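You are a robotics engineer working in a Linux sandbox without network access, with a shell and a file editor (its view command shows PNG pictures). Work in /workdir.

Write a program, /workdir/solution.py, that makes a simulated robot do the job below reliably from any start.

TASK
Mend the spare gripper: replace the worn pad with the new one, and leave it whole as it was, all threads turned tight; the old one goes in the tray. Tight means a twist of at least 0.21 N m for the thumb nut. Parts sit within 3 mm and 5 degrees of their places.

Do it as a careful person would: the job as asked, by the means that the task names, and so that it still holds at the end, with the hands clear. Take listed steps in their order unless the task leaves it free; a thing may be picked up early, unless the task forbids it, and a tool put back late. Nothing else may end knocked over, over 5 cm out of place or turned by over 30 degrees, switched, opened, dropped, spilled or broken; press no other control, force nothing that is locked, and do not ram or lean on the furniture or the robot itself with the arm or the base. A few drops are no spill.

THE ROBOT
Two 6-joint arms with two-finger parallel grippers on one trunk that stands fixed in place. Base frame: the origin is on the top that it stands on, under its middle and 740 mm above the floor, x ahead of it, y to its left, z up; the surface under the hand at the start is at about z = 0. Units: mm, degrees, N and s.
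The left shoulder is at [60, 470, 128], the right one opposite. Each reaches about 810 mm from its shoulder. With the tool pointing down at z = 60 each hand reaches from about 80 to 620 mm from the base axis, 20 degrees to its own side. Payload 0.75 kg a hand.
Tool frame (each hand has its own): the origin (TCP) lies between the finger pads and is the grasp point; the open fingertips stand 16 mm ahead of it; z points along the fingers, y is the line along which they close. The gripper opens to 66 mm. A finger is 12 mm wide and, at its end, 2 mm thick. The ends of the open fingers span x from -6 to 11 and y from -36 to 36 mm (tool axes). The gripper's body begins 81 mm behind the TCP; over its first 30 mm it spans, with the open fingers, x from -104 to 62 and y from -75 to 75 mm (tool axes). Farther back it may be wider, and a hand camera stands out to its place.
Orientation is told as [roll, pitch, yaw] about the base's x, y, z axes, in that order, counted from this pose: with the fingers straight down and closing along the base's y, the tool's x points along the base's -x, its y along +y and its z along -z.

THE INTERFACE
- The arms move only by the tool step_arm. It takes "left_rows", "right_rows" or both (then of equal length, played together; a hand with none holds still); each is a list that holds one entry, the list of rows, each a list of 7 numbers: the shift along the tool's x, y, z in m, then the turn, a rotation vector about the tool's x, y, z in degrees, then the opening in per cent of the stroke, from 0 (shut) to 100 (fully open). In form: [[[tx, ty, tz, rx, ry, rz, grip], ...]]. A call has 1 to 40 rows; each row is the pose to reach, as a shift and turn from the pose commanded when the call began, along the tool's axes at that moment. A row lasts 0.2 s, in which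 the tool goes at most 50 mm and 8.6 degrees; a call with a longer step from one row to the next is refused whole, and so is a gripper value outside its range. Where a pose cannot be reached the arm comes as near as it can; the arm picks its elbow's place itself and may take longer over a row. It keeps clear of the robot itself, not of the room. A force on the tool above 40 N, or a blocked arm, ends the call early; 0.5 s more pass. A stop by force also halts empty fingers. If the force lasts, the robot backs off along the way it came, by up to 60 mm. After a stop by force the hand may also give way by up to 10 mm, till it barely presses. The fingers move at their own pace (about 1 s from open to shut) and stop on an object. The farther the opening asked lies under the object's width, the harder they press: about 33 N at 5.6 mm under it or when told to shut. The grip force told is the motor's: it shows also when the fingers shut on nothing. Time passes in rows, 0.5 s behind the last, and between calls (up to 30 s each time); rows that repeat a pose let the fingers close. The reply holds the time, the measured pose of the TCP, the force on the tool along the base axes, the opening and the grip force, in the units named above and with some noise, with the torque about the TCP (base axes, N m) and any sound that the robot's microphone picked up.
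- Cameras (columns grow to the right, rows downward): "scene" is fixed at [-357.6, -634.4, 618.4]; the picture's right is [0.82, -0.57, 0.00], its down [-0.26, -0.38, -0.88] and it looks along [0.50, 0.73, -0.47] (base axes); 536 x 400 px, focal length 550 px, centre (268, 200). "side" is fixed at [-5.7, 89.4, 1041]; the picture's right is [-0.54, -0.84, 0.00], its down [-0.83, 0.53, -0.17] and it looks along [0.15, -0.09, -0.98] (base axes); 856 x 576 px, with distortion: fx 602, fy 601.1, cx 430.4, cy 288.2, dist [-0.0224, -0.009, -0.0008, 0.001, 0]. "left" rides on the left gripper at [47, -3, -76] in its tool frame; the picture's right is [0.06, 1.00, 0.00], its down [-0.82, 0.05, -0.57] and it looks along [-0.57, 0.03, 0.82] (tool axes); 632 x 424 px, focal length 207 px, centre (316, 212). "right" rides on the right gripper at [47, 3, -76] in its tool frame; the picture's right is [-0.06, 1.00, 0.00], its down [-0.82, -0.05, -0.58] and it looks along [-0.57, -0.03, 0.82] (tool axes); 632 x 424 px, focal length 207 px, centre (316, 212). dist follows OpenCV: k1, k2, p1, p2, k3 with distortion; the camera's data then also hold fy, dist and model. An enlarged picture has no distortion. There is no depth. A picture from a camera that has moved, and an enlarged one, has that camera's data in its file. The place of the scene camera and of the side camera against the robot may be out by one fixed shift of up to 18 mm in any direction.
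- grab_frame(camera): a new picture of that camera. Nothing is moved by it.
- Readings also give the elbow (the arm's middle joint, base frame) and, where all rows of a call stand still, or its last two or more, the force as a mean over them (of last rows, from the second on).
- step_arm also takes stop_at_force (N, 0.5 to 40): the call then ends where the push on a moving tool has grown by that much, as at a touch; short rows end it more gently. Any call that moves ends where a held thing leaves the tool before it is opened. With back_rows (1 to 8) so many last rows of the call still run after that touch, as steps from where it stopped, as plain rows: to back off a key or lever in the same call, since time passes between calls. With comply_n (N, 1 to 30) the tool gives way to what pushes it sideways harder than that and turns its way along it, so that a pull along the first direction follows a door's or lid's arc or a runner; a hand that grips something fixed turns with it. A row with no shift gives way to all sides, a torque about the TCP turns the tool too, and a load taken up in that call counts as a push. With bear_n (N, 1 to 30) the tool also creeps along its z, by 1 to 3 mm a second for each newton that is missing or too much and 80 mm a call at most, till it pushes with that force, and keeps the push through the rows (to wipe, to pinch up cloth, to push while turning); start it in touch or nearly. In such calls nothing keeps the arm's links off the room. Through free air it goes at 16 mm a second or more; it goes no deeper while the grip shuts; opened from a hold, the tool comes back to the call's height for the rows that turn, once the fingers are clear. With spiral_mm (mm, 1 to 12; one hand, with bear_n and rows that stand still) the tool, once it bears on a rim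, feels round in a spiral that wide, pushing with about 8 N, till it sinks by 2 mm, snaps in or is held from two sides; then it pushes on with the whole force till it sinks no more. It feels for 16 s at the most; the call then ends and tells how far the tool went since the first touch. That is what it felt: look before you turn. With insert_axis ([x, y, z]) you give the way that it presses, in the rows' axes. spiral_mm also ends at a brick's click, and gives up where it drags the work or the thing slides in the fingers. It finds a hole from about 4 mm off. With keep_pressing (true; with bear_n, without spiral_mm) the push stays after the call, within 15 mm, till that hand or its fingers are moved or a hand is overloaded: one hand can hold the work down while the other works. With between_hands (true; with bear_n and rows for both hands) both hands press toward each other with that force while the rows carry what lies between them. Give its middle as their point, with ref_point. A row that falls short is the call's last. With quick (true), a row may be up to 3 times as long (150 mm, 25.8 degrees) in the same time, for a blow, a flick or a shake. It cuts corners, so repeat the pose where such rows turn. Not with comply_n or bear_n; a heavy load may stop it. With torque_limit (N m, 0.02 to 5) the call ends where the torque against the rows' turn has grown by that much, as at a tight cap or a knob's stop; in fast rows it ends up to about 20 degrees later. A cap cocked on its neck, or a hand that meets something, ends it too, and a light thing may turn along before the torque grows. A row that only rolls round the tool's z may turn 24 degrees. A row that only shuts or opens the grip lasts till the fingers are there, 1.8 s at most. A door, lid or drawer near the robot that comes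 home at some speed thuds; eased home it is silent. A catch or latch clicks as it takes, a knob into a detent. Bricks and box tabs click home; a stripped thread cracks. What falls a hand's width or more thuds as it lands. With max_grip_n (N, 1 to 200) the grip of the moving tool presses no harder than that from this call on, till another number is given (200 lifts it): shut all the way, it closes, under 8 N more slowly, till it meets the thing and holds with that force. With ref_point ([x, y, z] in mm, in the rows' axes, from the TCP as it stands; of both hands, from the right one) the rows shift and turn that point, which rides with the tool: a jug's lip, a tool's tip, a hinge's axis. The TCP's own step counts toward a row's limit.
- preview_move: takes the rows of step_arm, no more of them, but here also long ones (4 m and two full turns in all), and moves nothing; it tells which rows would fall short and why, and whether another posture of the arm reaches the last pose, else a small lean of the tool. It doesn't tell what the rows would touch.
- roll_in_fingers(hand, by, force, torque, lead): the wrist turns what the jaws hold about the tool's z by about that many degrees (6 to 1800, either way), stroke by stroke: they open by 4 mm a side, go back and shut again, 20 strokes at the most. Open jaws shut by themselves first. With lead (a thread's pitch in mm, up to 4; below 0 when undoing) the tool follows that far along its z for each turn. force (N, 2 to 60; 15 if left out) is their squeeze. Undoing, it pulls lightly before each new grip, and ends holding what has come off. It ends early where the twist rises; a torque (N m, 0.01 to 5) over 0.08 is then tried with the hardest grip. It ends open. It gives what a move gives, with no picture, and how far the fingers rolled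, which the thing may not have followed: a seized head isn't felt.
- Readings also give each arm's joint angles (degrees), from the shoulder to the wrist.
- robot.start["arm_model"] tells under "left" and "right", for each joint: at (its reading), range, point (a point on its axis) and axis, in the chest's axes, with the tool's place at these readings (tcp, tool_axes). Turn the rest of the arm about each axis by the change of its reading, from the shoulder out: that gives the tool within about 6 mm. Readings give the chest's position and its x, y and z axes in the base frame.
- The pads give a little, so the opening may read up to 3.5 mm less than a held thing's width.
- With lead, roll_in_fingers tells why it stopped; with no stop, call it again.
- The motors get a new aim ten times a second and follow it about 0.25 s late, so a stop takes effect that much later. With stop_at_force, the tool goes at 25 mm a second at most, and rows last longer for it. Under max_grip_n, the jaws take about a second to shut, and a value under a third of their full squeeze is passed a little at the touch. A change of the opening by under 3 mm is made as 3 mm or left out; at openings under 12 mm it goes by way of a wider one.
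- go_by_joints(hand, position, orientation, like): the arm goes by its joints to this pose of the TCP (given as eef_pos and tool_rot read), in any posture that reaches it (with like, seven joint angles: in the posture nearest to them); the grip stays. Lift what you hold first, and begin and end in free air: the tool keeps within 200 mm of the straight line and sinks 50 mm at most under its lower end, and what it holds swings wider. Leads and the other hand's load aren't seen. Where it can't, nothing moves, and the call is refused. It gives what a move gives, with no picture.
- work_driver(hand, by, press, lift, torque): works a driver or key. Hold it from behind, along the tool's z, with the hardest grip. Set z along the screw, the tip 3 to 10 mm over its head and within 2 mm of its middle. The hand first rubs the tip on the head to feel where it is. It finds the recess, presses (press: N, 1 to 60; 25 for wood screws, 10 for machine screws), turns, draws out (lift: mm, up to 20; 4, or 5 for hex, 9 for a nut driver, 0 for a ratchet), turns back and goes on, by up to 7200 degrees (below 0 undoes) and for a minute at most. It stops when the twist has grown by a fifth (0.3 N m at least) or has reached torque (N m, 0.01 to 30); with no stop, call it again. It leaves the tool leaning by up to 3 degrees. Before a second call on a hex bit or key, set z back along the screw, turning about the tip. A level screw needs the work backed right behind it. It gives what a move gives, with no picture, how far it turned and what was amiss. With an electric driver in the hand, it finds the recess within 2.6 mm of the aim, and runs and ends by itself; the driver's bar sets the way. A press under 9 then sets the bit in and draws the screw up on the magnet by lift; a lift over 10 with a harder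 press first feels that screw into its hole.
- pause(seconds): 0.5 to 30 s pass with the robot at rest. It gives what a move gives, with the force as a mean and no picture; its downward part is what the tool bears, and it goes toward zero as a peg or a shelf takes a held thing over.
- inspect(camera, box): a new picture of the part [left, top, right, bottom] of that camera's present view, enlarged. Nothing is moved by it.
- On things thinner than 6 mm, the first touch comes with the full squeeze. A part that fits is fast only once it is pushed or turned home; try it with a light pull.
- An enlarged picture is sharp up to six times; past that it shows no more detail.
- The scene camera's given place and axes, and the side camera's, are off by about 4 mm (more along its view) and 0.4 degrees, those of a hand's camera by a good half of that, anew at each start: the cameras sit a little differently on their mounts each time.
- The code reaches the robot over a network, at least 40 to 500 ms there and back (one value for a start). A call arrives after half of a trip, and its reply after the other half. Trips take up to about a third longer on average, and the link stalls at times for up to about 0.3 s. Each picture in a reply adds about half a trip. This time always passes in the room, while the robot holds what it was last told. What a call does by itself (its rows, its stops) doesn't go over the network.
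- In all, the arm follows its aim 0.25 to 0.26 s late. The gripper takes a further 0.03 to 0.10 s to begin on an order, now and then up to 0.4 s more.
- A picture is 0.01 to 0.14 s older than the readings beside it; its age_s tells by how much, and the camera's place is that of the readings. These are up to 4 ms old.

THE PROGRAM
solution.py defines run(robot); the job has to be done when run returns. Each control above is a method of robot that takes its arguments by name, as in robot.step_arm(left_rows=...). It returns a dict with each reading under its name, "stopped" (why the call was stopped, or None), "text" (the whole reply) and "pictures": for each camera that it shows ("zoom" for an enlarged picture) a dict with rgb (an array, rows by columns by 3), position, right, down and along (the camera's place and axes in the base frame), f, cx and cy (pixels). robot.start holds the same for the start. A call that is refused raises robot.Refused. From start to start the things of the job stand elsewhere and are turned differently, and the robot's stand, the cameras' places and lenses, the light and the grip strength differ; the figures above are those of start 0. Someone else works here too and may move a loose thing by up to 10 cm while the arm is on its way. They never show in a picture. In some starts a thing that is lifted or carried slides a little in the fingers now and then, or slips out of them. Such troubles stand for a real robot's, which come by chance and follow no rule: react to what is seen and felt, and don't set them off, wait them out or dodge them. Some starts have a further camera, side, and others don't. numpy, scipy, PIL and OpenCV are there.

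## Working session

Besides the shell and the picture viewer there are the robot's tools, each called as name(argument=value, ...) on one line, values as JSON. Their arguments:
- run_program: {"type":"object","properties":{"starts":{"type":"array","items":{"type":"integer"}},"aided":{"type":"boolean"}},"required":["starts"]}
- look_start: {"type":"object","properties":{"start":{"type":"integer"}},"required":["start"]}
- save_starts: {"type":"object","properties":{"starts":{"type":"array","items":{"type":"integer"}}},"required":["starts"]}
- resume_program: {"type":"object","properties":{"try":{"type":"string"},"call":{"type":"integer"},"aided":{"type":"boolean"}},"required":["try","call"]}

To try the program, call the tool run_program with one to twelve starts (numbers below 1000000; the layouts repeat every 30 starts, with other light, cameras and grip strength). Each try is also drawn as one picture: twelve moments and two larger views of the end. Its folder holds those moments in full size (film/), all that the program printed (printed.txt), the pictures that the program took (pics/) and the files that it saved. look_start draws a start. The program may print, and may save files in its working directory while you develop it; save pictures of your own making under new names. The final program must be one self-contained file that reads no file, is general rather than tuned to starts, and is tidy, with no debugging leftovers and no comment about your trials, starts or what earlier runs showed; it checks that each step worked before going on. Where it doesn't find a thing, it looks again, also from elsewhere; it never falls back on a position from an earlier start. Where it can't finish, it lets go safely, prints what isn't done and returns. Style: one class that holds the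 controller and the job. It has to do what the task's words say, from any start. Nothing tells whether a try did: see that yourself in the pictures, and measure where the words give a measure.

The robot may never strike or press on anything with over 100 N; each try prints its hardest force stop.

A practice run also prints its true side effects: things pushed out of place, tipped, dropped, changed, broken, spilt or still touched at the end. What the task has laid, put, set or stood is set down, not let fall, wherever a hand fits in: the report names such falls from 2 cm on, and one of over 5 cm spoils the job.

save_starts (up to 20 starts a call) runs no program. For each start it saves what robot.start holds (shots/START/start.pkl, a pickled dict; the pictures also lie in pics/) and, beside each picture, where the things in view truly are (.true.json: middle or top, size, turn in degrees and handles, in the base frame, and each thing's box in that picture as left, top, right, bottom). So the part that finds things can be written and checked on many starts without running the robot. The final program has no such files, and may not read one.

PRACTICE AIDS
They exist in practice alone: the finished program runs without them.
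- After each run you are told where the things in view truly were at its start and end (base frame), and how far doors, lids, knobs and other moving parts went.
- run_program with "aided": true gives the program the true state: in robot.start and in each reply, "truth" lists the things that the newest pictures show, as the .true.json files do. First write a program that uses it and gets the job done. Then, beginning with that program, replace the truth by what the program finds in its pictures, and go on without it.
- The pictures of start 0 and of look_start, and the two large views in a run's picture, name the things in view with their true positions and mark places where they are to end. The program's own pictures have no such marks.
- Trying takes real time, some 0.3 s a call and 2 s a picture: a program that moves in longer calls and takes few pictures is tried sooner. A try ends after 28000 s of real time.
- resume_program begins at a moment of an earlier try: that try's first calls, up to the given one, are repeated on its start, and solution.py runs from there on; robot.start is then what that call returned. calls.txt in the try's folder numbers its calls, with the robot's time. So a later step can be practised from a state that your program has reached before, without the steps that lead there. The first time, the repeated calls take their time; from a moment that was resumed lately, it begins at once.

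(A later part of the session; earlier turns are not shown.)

View /tmp/m.png

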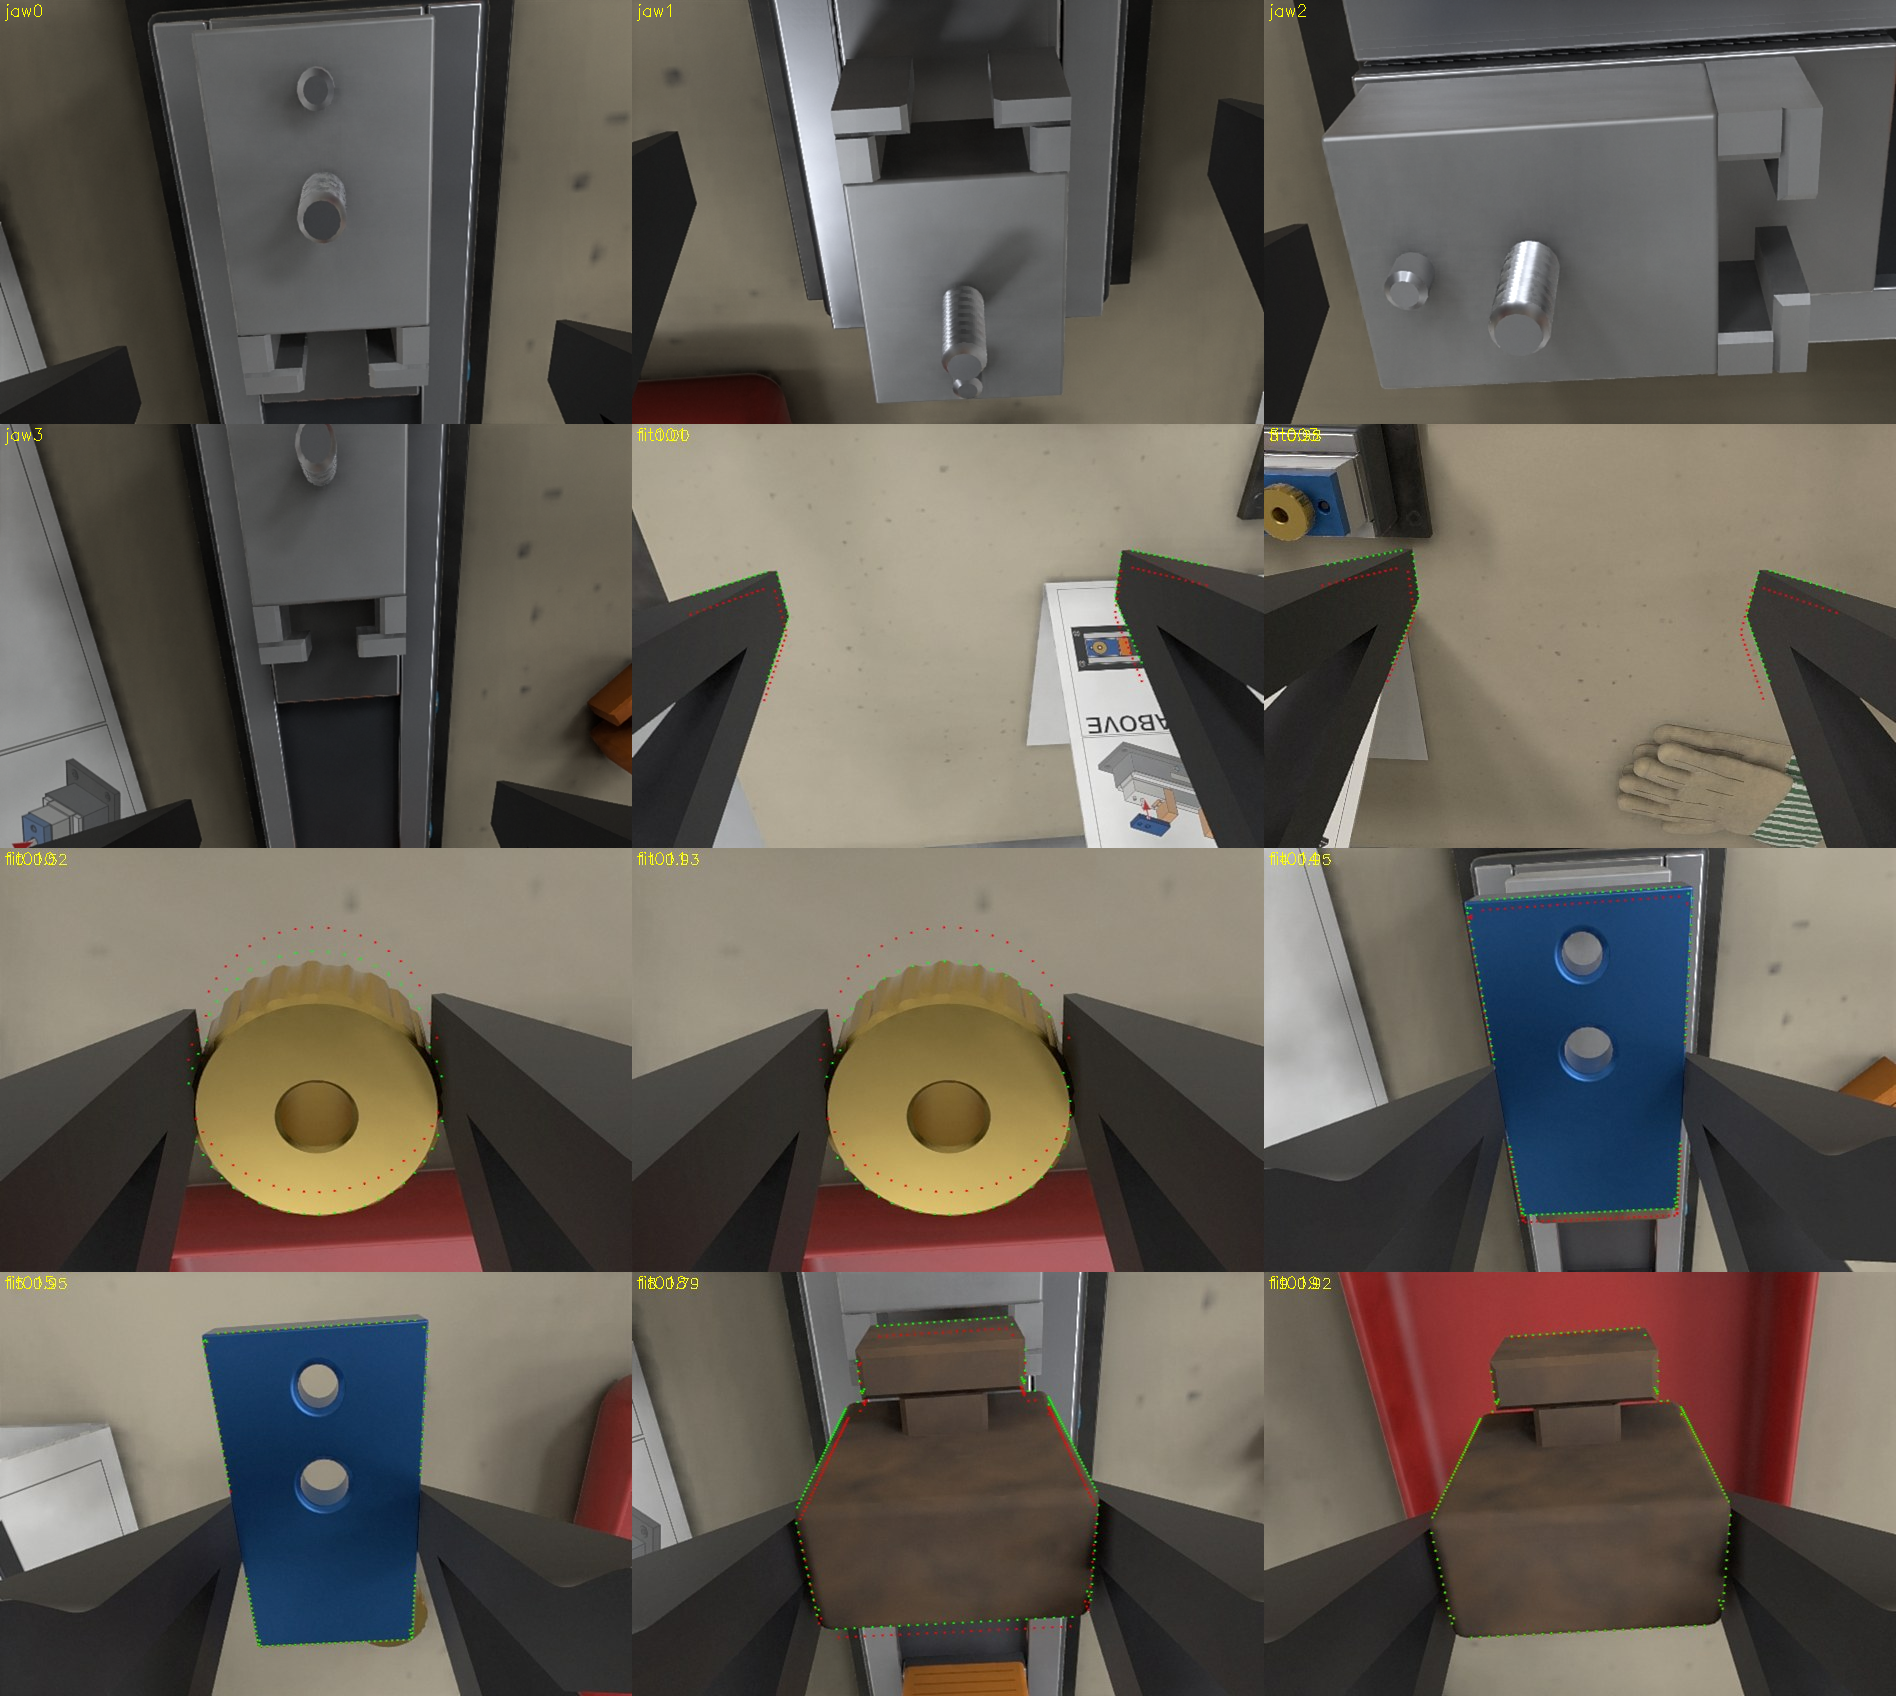

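```bash
cd /workdir && ls -la . src dev runs && wc -l src/* && cat build.sh
```

```text
.:
total 108
drwxr-xr-x  9 agent agent  4096 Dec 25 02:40 .
drwxr-xr-x 22 root  root   4096 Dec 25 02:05 ..
drwxr-xr-x  2 agent agent  4096 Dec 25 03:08 __pycache__
-rwxr-xr-x  1 agent agent   286 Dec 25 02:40 build.sh
drwxr-xr-x  2 agent agent  4096 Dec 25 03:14 dev
-rw-r--r--  1 agent agent   129 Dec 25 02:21 gam.py
-rw-r--r--  1 agent agent   639 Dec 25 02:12 mont.py
drwxr-xr-x  2 agent agent  4096 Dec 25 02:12 pics
drwxr-xr-x 15 agent agent  4096 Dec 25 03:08 runs
drwxr-xr-x 32 agent agent  4096 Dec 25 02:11 shots
-rw-r--r--  1 agent agent 57224 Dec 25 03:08 solution.py
drwxr-xr-x  2 agent agent  4096 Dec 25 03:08 src
drwxr-xr-x  3 agent agent  4096 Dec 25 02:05 start0
-rw-r--r--  1 agent agent   689 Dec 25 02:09 summ.py

dev:
total 192
drwxr-xr-x 2 agent agent  4096 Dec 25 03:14 .
drwxr-xr-x 9 agent agent  4096 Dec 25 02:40 ..
-rw-r--r-- 1 agent agent  2512 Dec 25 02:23 ba.py
-rw-r--r-- 1 agent agent  2698 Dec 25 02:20 base0.py
-rw-r--r-- 1 agent agent   759 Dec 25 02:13 e1.py
-rw-r--r-- 1 agent agent  2155 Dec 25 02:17 e2.py
-rw-r--r-- 1 agent agent  1185 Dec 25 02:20 e3.py
-rw-r--r-- 1 agent agent  1036 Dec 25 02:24 e4.py
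-rw-r--r-- 1 agent agent  1797 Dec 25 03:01 lay.py
-rw-r--r-- 1 agent agent 51705 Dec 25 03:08 lib.py
-rw-r--r-- 1 agent agent   921 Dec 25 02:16 m1.py
-rw-r--r-- 1 agent agent  1094 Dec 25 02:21 m2.py
-rw-r--r-- 1 agent agent  1836 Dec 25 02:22 m3.py
-rw-r--r-- 1 agent agent  2224 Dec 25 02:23 m4.py
-rw-r--r-- 1 agent agent  1136 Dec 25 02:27 m5.py
-rw-r--r-- 1 agent agent  2307 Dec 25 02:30 m6.py
-rw-r--r-- 1 agent agent  1522 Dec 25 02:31 m7.py
-rw-r--r-- 1 agent agent  1611 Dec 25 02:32 m8.py
-rw-r--r-- 1 agent agent  1864 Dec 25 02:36 m9.py
-rw-r--r-- 1 agent agent  1067 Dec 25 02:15 meas.py
-rw-r--r-- 1 agent agent  1112 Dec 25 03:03 n1.py
-rw-r--r-- 1 agent agent  1386 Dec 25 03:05 n2.py
-rw-r--r-- 1 agent agent  1077 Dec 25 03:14 n3.py
-rw-r--r-- 1 agent agent   572 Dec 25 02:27 plot.py
-rw-r--r-- 1 agent agent   856 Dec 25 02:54 pre.py
-rw-r--r-- 1 agent agent   984 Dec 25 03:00 rec.py
-rw-r--r-- 1 agent agent   958 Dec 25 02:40 t1.py
-rw-r--r-- 1 agent agent   993 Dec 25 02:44 t2.py
-rw-r--r-- 1 agent agent  1539 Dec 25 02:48 t3.py
-rw-r--r-- 1 agent agent  1641 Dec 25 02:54 t4.py
-rw-r--r-- 1 agent agent  1076 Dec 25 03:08 t5.py
-rw-r--r-- 1 agent agent  9054 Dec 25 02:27 vis0.py
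-rw-r--r-- 1 agent agent  4443 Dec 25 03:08 wrap.py

runs:
total 60
drwxr-xr-x 15 agent agent 4096 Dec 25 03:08 .
drwxr-xr-x  9 agent agent 4096 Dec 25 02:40 ..
drwxr-xr-x  4 agent agent 4096 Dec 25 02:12 003_start14
drwxr-xr-x  4 agent agent 4096 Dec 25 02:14 004_start1
drwxr-xr-x  4 agent agent 4096 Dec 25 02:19 005_start1
drwxr-xr-x  4 agent agent 4096 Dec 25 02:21 006_start1
drwxr-xr-x  4 agent agent 4096 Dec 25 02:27 007_start10
drwxr-xr-x  4 agent agent 4096 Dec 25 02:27 007_start3
drwxr-xr-x  4 agent agent 4096 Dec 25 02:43 008_start1
drwxr-xr-x  4 agent agent 4096 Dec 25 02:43 008_start10
drwxr-xr-x  4 agent agent 4096 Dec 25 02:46 009_start1
drwxr-xr-x  4 agent agent 4096 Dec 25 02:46 009_start10
drwxr-xr-x  4 agent agent 4096 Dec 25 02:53 010_start1
drwxr-xr-x  4 agent agent 4096 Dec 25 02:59 011_start1
drwxr-xr-x  4 agent agent 4096 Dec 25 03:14 012_start2

src:
total 72
drwxr-xr-x 2 agent agent  4096 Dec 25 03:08 .
drwxr-xr-x 9 agent agent  4096 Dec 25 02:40 ..
-rw-r--r-- 1 agent agent  9418 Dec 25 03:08 a_geom.py
-rw-r--r-- 1 agent agent 11068 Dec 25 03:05 b_vis.py
-rw-r--r-- 1 agent agent 10502 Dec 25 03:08 c_arm.py
-rw-r--r-- 1 agent agent  9507 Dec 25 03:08 d_see.py
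-rw-r--r-- 1 agent agent  4657 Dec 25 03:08 e_plan.py
-rw-r--r-- 1 agent agent  6553 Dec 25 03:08 f_job.py
  217 src/a_geom.py
  201 src/b_vis.py
  206 src/c_arm.py
  155 src/d_see.py
   84 src/e_plan.py
  144 src/f_job.py
 1007 total
#!/bin/bash
# usage: build.sh dev/test.py
cd /workdir
cat src/a_geom.py src/b_vis.py src/[c-y]_*.py > dev/lib.py
if [ -n "$1" ]; then cat dev/lib.py dev/wrap.py "$@" > solution.py; else cat dev/lib.py src/z_run.py > solution.py; fi
python -m py_compile solution.py && wc -l solution.py
```

```bash
cd /workdir && cat src/a_geom.py src/b_vis.py
```

```text
"""Mend the spare gripper: swap its worn pad for the new one.

Lengths are in mm and angles in degrees; a pose is a 4 x 4 matrix in the base frame.
The arms' readings are off by millimetres and degrees, so every part is located by fitting
its known shape to a hand camera's picture, and the hand moves relative to what it has seen.
"""
import itertools

import cv2
import numpy as np
from scipy.ndimage import gaussian_filter1d, map_coordinates
from scipy.optimize import least_squares
from scipy.spatial import ConvexHull
from scipy.spatial.transform import Rotation


# ---------------------------------------------------------------- poses

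def pose(position=(0, 0, 0), turn=(0, 0, 0)):
    """The pose at a position, turned by a rotation vector or matrix."""
    T = np.eye(4)
    T[:3, :3] = turn if np.ndim(turn) == 2 else cv2.Rodrigues(np.radians(np.asarray(turn, float)))[0]
    T[:3, 3] = position
    return T


def level(position, yaw=0.0):
    return pose(position, (0, 0, yaw))


def inv(T):
    return pose(-T[:3, :3].T @ T[:3, 3], T[:3, :3].T)


def apply(T, points):
    return np.asarray(points, float) @ T[:3, :3].T + T[:3, 3]


def rotvec(R):
    return Rotation.from_matrix(R[:3, :3]).as_rotvec(degrees=True)


def gap(A, B):
    """The shift and turn that lead from pose B to pose A."""
    return np.r_[A[:3, 3] - B[:3, 3], rotvec(A[:3, :3] @ B[:3, :3].T)]


def twist(v, centre):
    """The small motion v (shift, turn) about a centre."""
    return pose(centre + v[:3], v[3:]) @ pose(-centre)


def yaw_of(T):
    return np.degrees(np.arctan2(-T[0, 1], T[1, 1]))


def tilt_of(T):
    return np.degrees(np.arccos(np.clip(T[2, 2], -1, 1)))


def raised(T, height):
    return pose((0, 0, height)) @ T


def at_height(T, z):
    return raised(T, z - T[2, 3])


DOWN = pose(turn=(0, 180, 0))


def downward(position, yaw):
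    """The tool pose with the fingers straight down."""
    return level(position, yaw) @ DOWN


# ---------------------------------------------------------------- shapes

PAINTS = {"blue": (19, 45, 80), "brass": (100, 72, 25), "orange": (165, 80, 20), "brown": (72, 54, 40),
          "red": (130, 30, 27), "table": (118, 103, 84), "steel": (120, 112, 106), "dark": (46, 42, 40),
          "black": (28, 25, 23), "finger": (30, 26, 22), "unknown": (0, 0, 0)}
PAINT = {name: i for i, name in enumerate(PAINTS)}
NO_POINTS = np.zeros((0, 3))


def hull(points, paint, edges=(), radius=0.0):
    """A convex solid; edges are the (start, end) pairs along which its outline is looked for."""
    points = np.asarray(points, float)
    samples, ways = [NO_POINTS], [NO_POINTS]
    for a, b in np.asarray(edges, float):
        length = np.linalg.norm(b - a)
        n = int(np.clip(length / 1.3, 1, 50))
        samples.append(a + np.outer((np.arange(n) + 0.5) / n, b - a))
        ways.append(np.tile((b - a) / length, (n, 1)))
    return {"planes": np.unique(ConvexHull(points).equations.round(6), axis=0), "paint": PAINT[paint],
            "corners": points, "samples": np.vstack(samples), "ways": np.vstack(ways), "radius": radius}


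def box(xs, ys, zs, paint, radius=0.0, traced=True):
    """A box whose edges are rounded by a radius."""
    core = np.sort([xs, ys, zs], axis=1) + np.array([radius, -radius])
    corners = np.array([(x, y, z) for x in core[0] for y in core[1] for z in core[2]])
    edges = [(corners[i], corners[i | bit]) for i in range(8) for bit in (1, 2, 4) if not i & bit]
    if radius:
        outward = np.sign(corners - corners.mean(axis=0))[:, None] * np.vstack([np.eye(3), (1 - np.eye(3)) / 2 ** 0.5])
        corners = (corners[:, None] + radius * outward).reshape(-1, 3)
    return hull(corners, paint, edges if traced else (), radius)


def cylinder(x, y, radius, zs, paint, traced=True):
    angles = np.linspace(0, 2 * np.pi, 48 if radius > 6 else 16, endpoint=False)
    rims = [np.c_[x + radius * np.cos(angles), y + radius * np.sin(angles), z + 0 * angles] for z in zs]
    edges = [(rim[i - 1], rim[i]) for rim in rims for i in range(len(rim))]
    return hull(np.vstack(rims), paint, edges if traced else ())


def moved(solids, T):
    back = inv(T)
    return [dict(s, planes=s["planes"] @ back, corners=apply(T, s["corners"]), samples=apply(T, s["samples"]),
                 ways=s["ways"] @ T[:3, :3].T) for s in solids]


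def pad_shape(paint):
    """A pad with its T-shaped tenon towards -y."""
    return [box((-20, 20), (-10, 10), (0, 52), paint, 2.0), box((-7, 7), (-16, -10), (0, 24), paint),
            box((-13, 13), (-23, -16), (0, 24.5), paint, 0.5)]


# Each part's origin is on its underside. "seat" is its place in the spare gripper's frame, whose origin is on
# the table under the stud of the worn jaw, with y towards the other jaw. It is gripped across its x axis,
# "width" wide, with the fingertips at "hold".
PARTS = {
    "nut": {"shape": [cylinder(0, 0, 14.9, (6.5, 18), "brass"), cylinder(0, 0, 8, (0, 6.5), "brass", False)],
            "colour": "brass", "seat": (0, 0, 98), "width": 30, "hold": (0, -1.8, 10), "middle": (0, 0, 12),
            "area": (300, 1300)},
    "keeper": {"shape": [box((-18, 18), (-26, 38), (0, 10), "blue")],
               "colour": "blue", "seat": (0, 0, 88), "width": 36, "hold": (0, 6, 3.5), "middle": (0, 6, 5),
               "area": (400, 3500)},
    "worn pad": {"shape": pad_shape("brown"),
                 "colour": "brown", "seat": (0, 50, 62), "width": 40, "hold": (0, 0, 30), "middle": (0, -2, 25),
                 "area": (450, 3800)},
    "new pad": {"shape": pad_shape("orange"),
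                "colour": "orange", "seat": (0, 50, 62), "width": 40, "hold": (0, 0, 30), "middle": (0, -2, 25),
                 "area": (450, 3800)},
    "tray": {"shape": [box((-65, 65), (-55, 55), (0, 30), "red", 5.0)], "colour": "red", "middle": (0, 0, 15),
             "area": (4000, 24000)},
}
SPAN = 196
OTHER_JAW = level((0, SPAN, 0), 180)
JAW = [box((-20, 20), (-26, 38), (56, 88), "steel")]
BODY = [box((-50, 50), (-52, SPAN + 52), (0, 9), "black"), box((-35.5, 35.5), (-30, SPAN + 30), (9, 56), "dark", 3.0),
        box((22, 33.5), (-28, SPAN + 28), (56, 58), "steel"), box((-22, -33.5), (-28, SPAN + 28), (56, 58), "steel")]
TABLE = [box((-1500, 1500), (-1500, 1500), (-20, 0), "table", traced=False)]
ROBOT = ([cylinder(0, 0, 52, (0, 65), "unknown", False), cylinder(0, 0, 38, (0, 130), "unknown", False),
          cylinder(-5, 0, 28, (0, 400), "unknown", False)]
         + [cylinder(60, y, r, (0, z), "unknown", False) for y in (-470, 470) for r, z in ((112, 30), (80, 170))])
LEAFLET = [hull([(x, y, z) for y in (-212, 212) for x, z in ((0, 0), (134, 266), (195, 0))], "unknown")]

PITCH, THREAD = 1.25, 8.0         # the nut's rise for a turn, and in all
JAW_MIDDLE = np.array([0, 30, 90.0])
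GROUND_SHAPE = (70, 121)
GROUND = np.array([(x, y, 0.0) for x in range(-40, 660, 10) for y in range(-600, 610, 10)])

STROKE = 66.0
TIP = np.array([2.3, 0, 16])      # the middle of the fingertips' edge in the tool frame


def seated(names):
    return [s for name in names for s in moved(PARTS[name]["shape"], pose(PARTS[name]["seat"]))]


def rig_shape(names):
    """The spare gripper with the named parts on its worn jaw."""
    return BODY + JAW + seated(names) + moved(JAW + seated(("nut", "keeper", "new pad")), OTHER_JAW)


def grasp(name, yaw=90, tilt=0):
    """A tool pose for gripping a part, in the part's frame."""
    return level(PARTS[name]["hold"], yaw) @ pose(turn=(0, 180 + tilt, 0)) @ pose(-TIP)


def finger_gap(name, hold):
    """How wide a part is between the fingers in a grasp."""
    return PARTS[name]["width"] if name == "nut" or abs(hold[0, 1]) > 0.7 else 20


def finger_shape(opening):
    """What the fingers hide from their camera, in the tool frame."""
    blade = [(9, -0.5, 17), (-4, -0.5, 17), (9, 2.8, 17), (-4, 2.8, 17), (20, 3.5, -25), (20, 22, -25),
             (-33, 7, -54), (-33, 35, -54), (20, 7, -54), (20, 35, -54)]
    knuckle = [(x, y, z) for x in (-27, 30) for y in (7.5, 34) for z in (-47, -70)]
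    return [hull((np.array(points) + (0, opening / 2, 0)) * (1, side, 1), "finger")
            for side in (-1, 1) for points in (blade, knuckle)]


def fingertip_shape(opening):
    """The exact ends of the fingers, in the tool frame."""
    corners = np.array([(7.5, 0, 16), (-2.55, 0, 16.1), (7.5, 1.62, 16), (-2.55, 1.62, 16.1),
                        (10.5, 9.2, 0), (-8, 1.5, 0), (10.5, 1.5, 0), (-8, 9.2, 0)]) + (0, opening / 2, 0)
    return [hull(tip, "finger", tip[[[0, 1], [2, 4], [1, 5]]]) for tip in (corners, corners * (1, -1, 1))]


def hand_points(opening):
    """Points on the side of the gripper that faces the work, in the tool frame."""
    def grid(xs, ys, z):
        return [(x, y, z) for x in np.linspace(*xs, 9) for y in np.linspace(*ys, 7)]
    finger = [(x, side * (opening / 2 + y), z) for side in (-1, 1) for z, xs, ys in (
        (16, (-3, 8), (0, 2)), (0, (-9, 12), (2, 9)), (-16, (-16, 16), (4, 16)), (-32, (-22, 20), (6, 23)),
        (-50, (-30, 28), (8, 32))) for x in xs for y in ys]
    return np.array(finger + grid((-45, 40), (-76, 76), -78) + grid((-105, -45), (-36, 36), -80)
                    + grid((40, 68), (-24, 24), -66), float)


def clearance(points, solids):
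    """A lower bound of the distance between points and solids; below zero where they overlap."""
    return min((points @ s["planes"][:, :3].T + s["planes"][:, 3]).max(axis=1).min() for s in solids)


# ---------------------------------------------------------------- pictures
# A view is a picture with its camera's f, cx, cy and pose, and with "mask": what stands in front of the lens.

SHADE = np.eye(3, dtype=np.float32) - 0.2     # weighs a change of hue above one of brightness
PAINT_TONES = np.log(np.array(list(PAINTS.values())) + 10.0) @ SHADE


def camera_pose(picture):
    axes = np.column_stack([picture["right"], picture["down"], picture["along"]])
    return pose(picture["position"], Rotation.from_matrix(axes).as_matrix())


def project(view, points):
    seen = apply(inv(view["pose"]), points)
    return seen[..., :2] / np.maximum(seen[..., 2:], 1.0) * view["f"] + (view["cx"], view["cy"])


def rays(view, pixels):
    """The lines of sight through pixels, scaled to a depth of 1."""
    flat = (np.asarray(pixels, float) - (view["cx"], view["cy"])) / view["f"]
    return np.concatenate([flat, np.ones_like(flat[..., :1])], axis=-1) @ view["pose"][:3, :3].T


def at_level(view, pixel, z):
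    """Where the line of sight through a pixel comes down to the height z."""
    eye, way = view["pose"][:3, 3], rays(view, pixel)
    return eye + way * (z - eye[2]) / min(way[2], -1e-3)


def cast(view, pixels, solids):
    """Depth, paint and index of the first solid behind each pixel."""
    eye, ways = view["pose"][:3, 3], rays(view, pixels)
    depth, paint, index = np.full(len(ways), np.inf), np.full(len(ways), PAINT["unknown"]), np.full(len(ways), -1)
    for i, solid in enumerate(solids):
        normals = solid["planes"][:, :3]
        slope = ways @ normals.T
        reach = -(normals @ eye + solid["planes"][:, 3]) / np.where(slope == 0, 1e-12, slope)
        near = np.where(slope < 0, reach, -np.inf).max(axis=1)
        hit = (near < np.where(slope >= 0, reach, np.inf).min(axis=1)) & (near > 0) & (near < depth)
        depth[hit], paint[hit], index[hit] = near[hit], solid["paint"], i
    return depth, paint, index


def colour_mask(view, colour):
    tone = np.log(cv2.GaussianBlur(view["rgb"].astype(np.float32), (0, 0), 0.8) + 10)
    warm, yellow, bright = tone[..., 0] - tone[..., 1], tone[..., 1] - tone[..., 2], tone.mean(axis=2)
    beige = (abs(warm - 0.11) < 0.12) & (yellow > 0.11) & (yellow < 0.32) & (bright > 4.15)
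    if beige.mean() > 0.08:     # the table tells the camera's colour cast and exposure
        warm, yellow, bright = (a - np.median(a[beige]) + b for a, b in ((warm, 0.11), (yellow, 0.19), (bright, 4.75)))
    return {"blue": (warm < -0.22) & (yellow < -0.17),
            "brass": (warm > 0.08) & (warm < 0.44) & (yellow > 0.42) & (yellow > 1.7 * warm),
            "orange": (warm > 0.45) & (yellow > 0.5),
            "red": (warm > 0.5) & (yellow < 0.36),
            "brown": (warm > 0.19) & (warm < 0.5) & (yellow > 0.14) & (yellow < 0.42) & (bright < 4.45),
            "table": (abs(warm - 0.11) < 0.08) & (yellow > 0.12) & (yellow < 0.31) & (bright > 3.9),
            "white": (abs(warm - 0.04) < 0.1) & (abs(yellow + 0.01) < 0.1) & (bright > 4.45)}[colour]


def patches(view, mask, z, least, most):
    """The patches of a mask that measure least to most mm^2 if they are at height z, as (place, mask)."""
    mask = cv2.morphologyEx(mask.astype(np.uint8), cv2.MORPH_CLOSE, np.ones((3, 3), np.uint8))
    count, labels, stats, middles = cv2.connectedComponentsWithStats(mask)
    found = []
    for i in np.flatnonzero(stats[1:, cv2.CC_STAT_AREA] > 25) + 1:
        place = at_level(view, middles[i] + 0.5, z)
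        seen = apply(inv(view["pose"]), place)
        area = stats[i, cv2.CC_STAT_AREA] * seen[2] ** 3 / np.linalg.norm(seen) / view["f"] ** 2
        if least < area < most and np.abs(place[:2]).max() < 700:
            found.append((place, labels == i))
    return found


def on_ground(view, mask, points):
    """Which points fall on a mask of the picture, clear of the fingers."""
    pixels = np.floor(project(view, points)).astype(int)
    inside = (pixels >= 0).all(axis=1) & (pixels < mask.shape[::-1]).all(axis=1)
    pixels[~inside] = 0
    mask = mask & ~silhouette(view, view["mask"])
    return inside & (apply(inv(view["pose"]), points)[:, 2] > 1) & mask[pixels[:, 1], pixels[:, 0]]


def outline(view, solids, others):
    """The visible outline points of solids: place, normal in the picture, and the step in tone across them."""
    eye, points, ways, owner = view["pose"][:3, 3], [], [], []
    for i, solid in enumerate(solids):
        P, D = solid["samples"], solid["ways"]
        if solid["radius"] and len(P):
            out = np.cross(D, P - eye)
            out *= np.sign(((P - solid["corners"].mean(axis=0)) * out).sum(axis=1, keepdims=True))
            P = P + solid["radius"] * out / (np.linalg.norm(out, axis=1, keepdims=True) + 1e-9)
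        points.append(P)
        ways.append(D)
        owner.append(np.full(len(P), i))
    points, ways, owner = np.vstack(points), np.vstack(ways), np.concatenate(owner)
    depth, pixels = apply(inv(view["pose"]), points)[:, 2], project(view, points)
    along = project(view, points + ways) - pixels
    length = np.linalg.norm(along, axis=1)
    keep = ((depth > 20) & (length * depth / view["f"] > 0.25) & (pixels > 4).all(axis=1)
            & (pixels < np.subtract(view["rgb"].shape[1::-1], 5)).all(axis=1))
    points, owner, depth, pixels = points[keep], owner[keep], depth[keep], pixels[keep]
    normals = along[keep][:, ::-1] * (-1, 1) / length[keep, None]
    aside = normals * (0.7 * view["f"] / depth)[:, None]
    (d0, paint0, own0), (d1, paint1, own1) = (cast(view, pixels + s * aside, solids + others + view["mask"])
                                              for s in (-1, 1))
    keep = (((own0 == owner) ^ (own1 == owner)) & (paint0 != paint1) & (np.maximum(paint0, paint1) < PAINT["unknown"])
            & (np.where(own0 == owner, d1, d0) > depth - 2.5))
    return points[keep], normals[keep], (PAINT_TONES[paint1] - PAINT_TONES[paint0])[keep]


def find_edges(view, pixels, normals, steps, reach):
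    """How far along its normal each expected step in tone shows in the picture, and how clearly (0 to 1)."""
    offsets = np.arange(-reach - 3, reach + 3.1, 0.5)
    line = pixels[:, None] + normals[:, None] * offsets[:, None] - 0.5
    rgb = view["rgb"].astype(np.float32) + 10
    profile = np.mean([cv2.remap(rgb, (line + w * normals[:, None, ::-1] * (1, -1)).astype(np.float32), None,
                                 cv2.INTER_LINEAR, borderMode=cv2.BORDER_REPLICATE) for w in (-1.2, 0, 1.2)], axis=0)
    weights = (steps / (steps ** 2).sum(axis=1, keepdims=True)) @ SHADE
    rise = 2 * gaussian_filter1d((np.log(profile) * weights[:, None]).sum(axis=2), 2.0, axis=1, order=1)
    score = np.minimum(rise, 0.25) * np.exp(-0.5 * (offsets / (0.9 * reach)) ** 2) + 0.01 * rise
    rows, best = np.arange(len(pixels)), score[:, 6:-6].argmax(axis=1) + 6
    # The logarithm pulls an edge to its dark side, so the place is taken from the plain values.
    weights = weights / profile[rows, best]
    slope = gaussian_filter1d((profile * weights[:, None]).sum(axis=2), 2.0, axis=1, order=1)
    strength = rise[rows, best]
    for _ in range(5):
        best = best + np.sign(slope[rows, best + 1] - slope[rows, best - 1]).astype(int) * (
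            np.maximum(slope[rows, best + 1], slope[rows, best - 1]) > slope[rows, best])
    a, b, c = (slope[rows, best + k] for k in (-1, 0, 1))
    clear = (strength > 0.03) & (b >= a) & (b >= c)
    fine = 0.25 * (a - c) / np.where(clear, a - 2 * b + c - 1e-9, -np.inf)
    return offsets[best] + fine, clear * np.minimum(strength / 0.12, 1)


def fit(views, solids, guess, others, spread, centre, reach):
    """Fit a shape's pose to its outline in views; returns the pose and the share of the outline that was found.

    The guess is trusted to within spread (shifts and turns about centre, in the shape's axes),
    and edges are first looked for reach mm to either side.
    """
    v, centre, spread, share = np.zeros(6), np.asarray(centre, float), np.asarray(spread, float), 0.0
    for shrink in (1, 0.7, 0.45, 0.28, 0.16, 0.1, 0):
        T, seen = guess @ twist(v, centre), []
        for view in views:
            points, normals, steps = outline(view, moved(solids, T), others)
            if len(points):
                scale = view["f"] / apply(inv(view["pose"]) @ T, centre)[2]
                pixels, wide = project(view, points), float(np.clip(np.round(reach * shrink * scale), 3, 80))
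                offsets, clear = find_edges(view, pixels, normals, steps, wide)
                seen.append((view, apply(inv(T), points), normals, (pixels * normals).sum(axis=1) + offsets, clear,
                             np.full(len(points), wide), np.full(len(points), max(1.5, 0.5 * scale))))
        if sum(len(s[1]) for s in seen) < 20:
            return guess, 0.0
        clear, wide, close = (np.concatenate([s[k] for s in seen]) for k in (4, 5, 6))

        def misses(w):
            at = guess @ twist(w, centre)
            return np.concatenate([(project(s[0], apply(at, s[1])) * s[2]).sum(axis=1) - s[3] for s in seen])

        for k in range(5):
            miss = misses(v)
            J = np.stack([(misses(v + 1e-3 * e) - miss) / 1e-3 for e in np.eye(6)], axis=1)
            soft = np.maximum(wide / 2.5 * 0.75 ** k, 0.6 * close)
            weight = clear / (1 + (miss / soft) ** 2) ** 2 / (3 * soft) ** 2
            v = v - np.linalg.solve(J.T @ (J * weight[:, None]) + np.diag(spread ** -2.0),
                                    J.T @ (weight * miss) + v / spread ** 2)
        share = float(np.mean((clear > 0) & (np.abs(misses(v)) < close)))
    return guess @ twist(v, centre), share


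def silhouette(view, solids):
    mask = np.zeros(view["rgb"].shape[:2], np.uint8)
    for solid in solids:
        if apply(inv(view["pose"]), solid["corners"])[:, 2].max() < 1:
            continue
        pixels = np.clip(project(view, solid["corners"]) - 0.5, -40000, 40000)
        cv2.fillConvexPoly(mask, cv2.convexHull(np.round(pixels * 8).astype(np.int32)), 1, shift=3)
    return mask > 0


def overlap(a, b):
    return (a & b).sum() / max((a | b).sum(), 1)


def match_patch(view, part, patch, place, turns, hiding):
    """The poses on the table, best first, in which a part's silhouette covers a patch of the picture."""
    free = ~silhouette(view, view["mask"] + hiding) | patch
    goal = at_level(view, np.argwhere(patch).mean(axis=0)[::-1] + 0.5, place[2])
    matches = []
    for turn in turns:
        T = turn.copy()
        T[:2, 3] = (place - apply(turn, part["middle"]))[:2]
        for _ in range(2):
            shown = silhouette(view, moved(part["shape"], T)) & free
            if shown.any():
                moments = cv2.moments(shown.astype(np.uint8))
                middle = np.array([moments["m10"], moments["m01"]]) / moments["m00"] + 0.5
                T[:2, 3] += (goal - at_level(view, middle, place[2]))[:2]
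        matches.append((overlap(silhouette(view, moved(part["shape"], T)) & free, patch & free), T))
    return sorted(matches, key=lambda match: -match[0])
```

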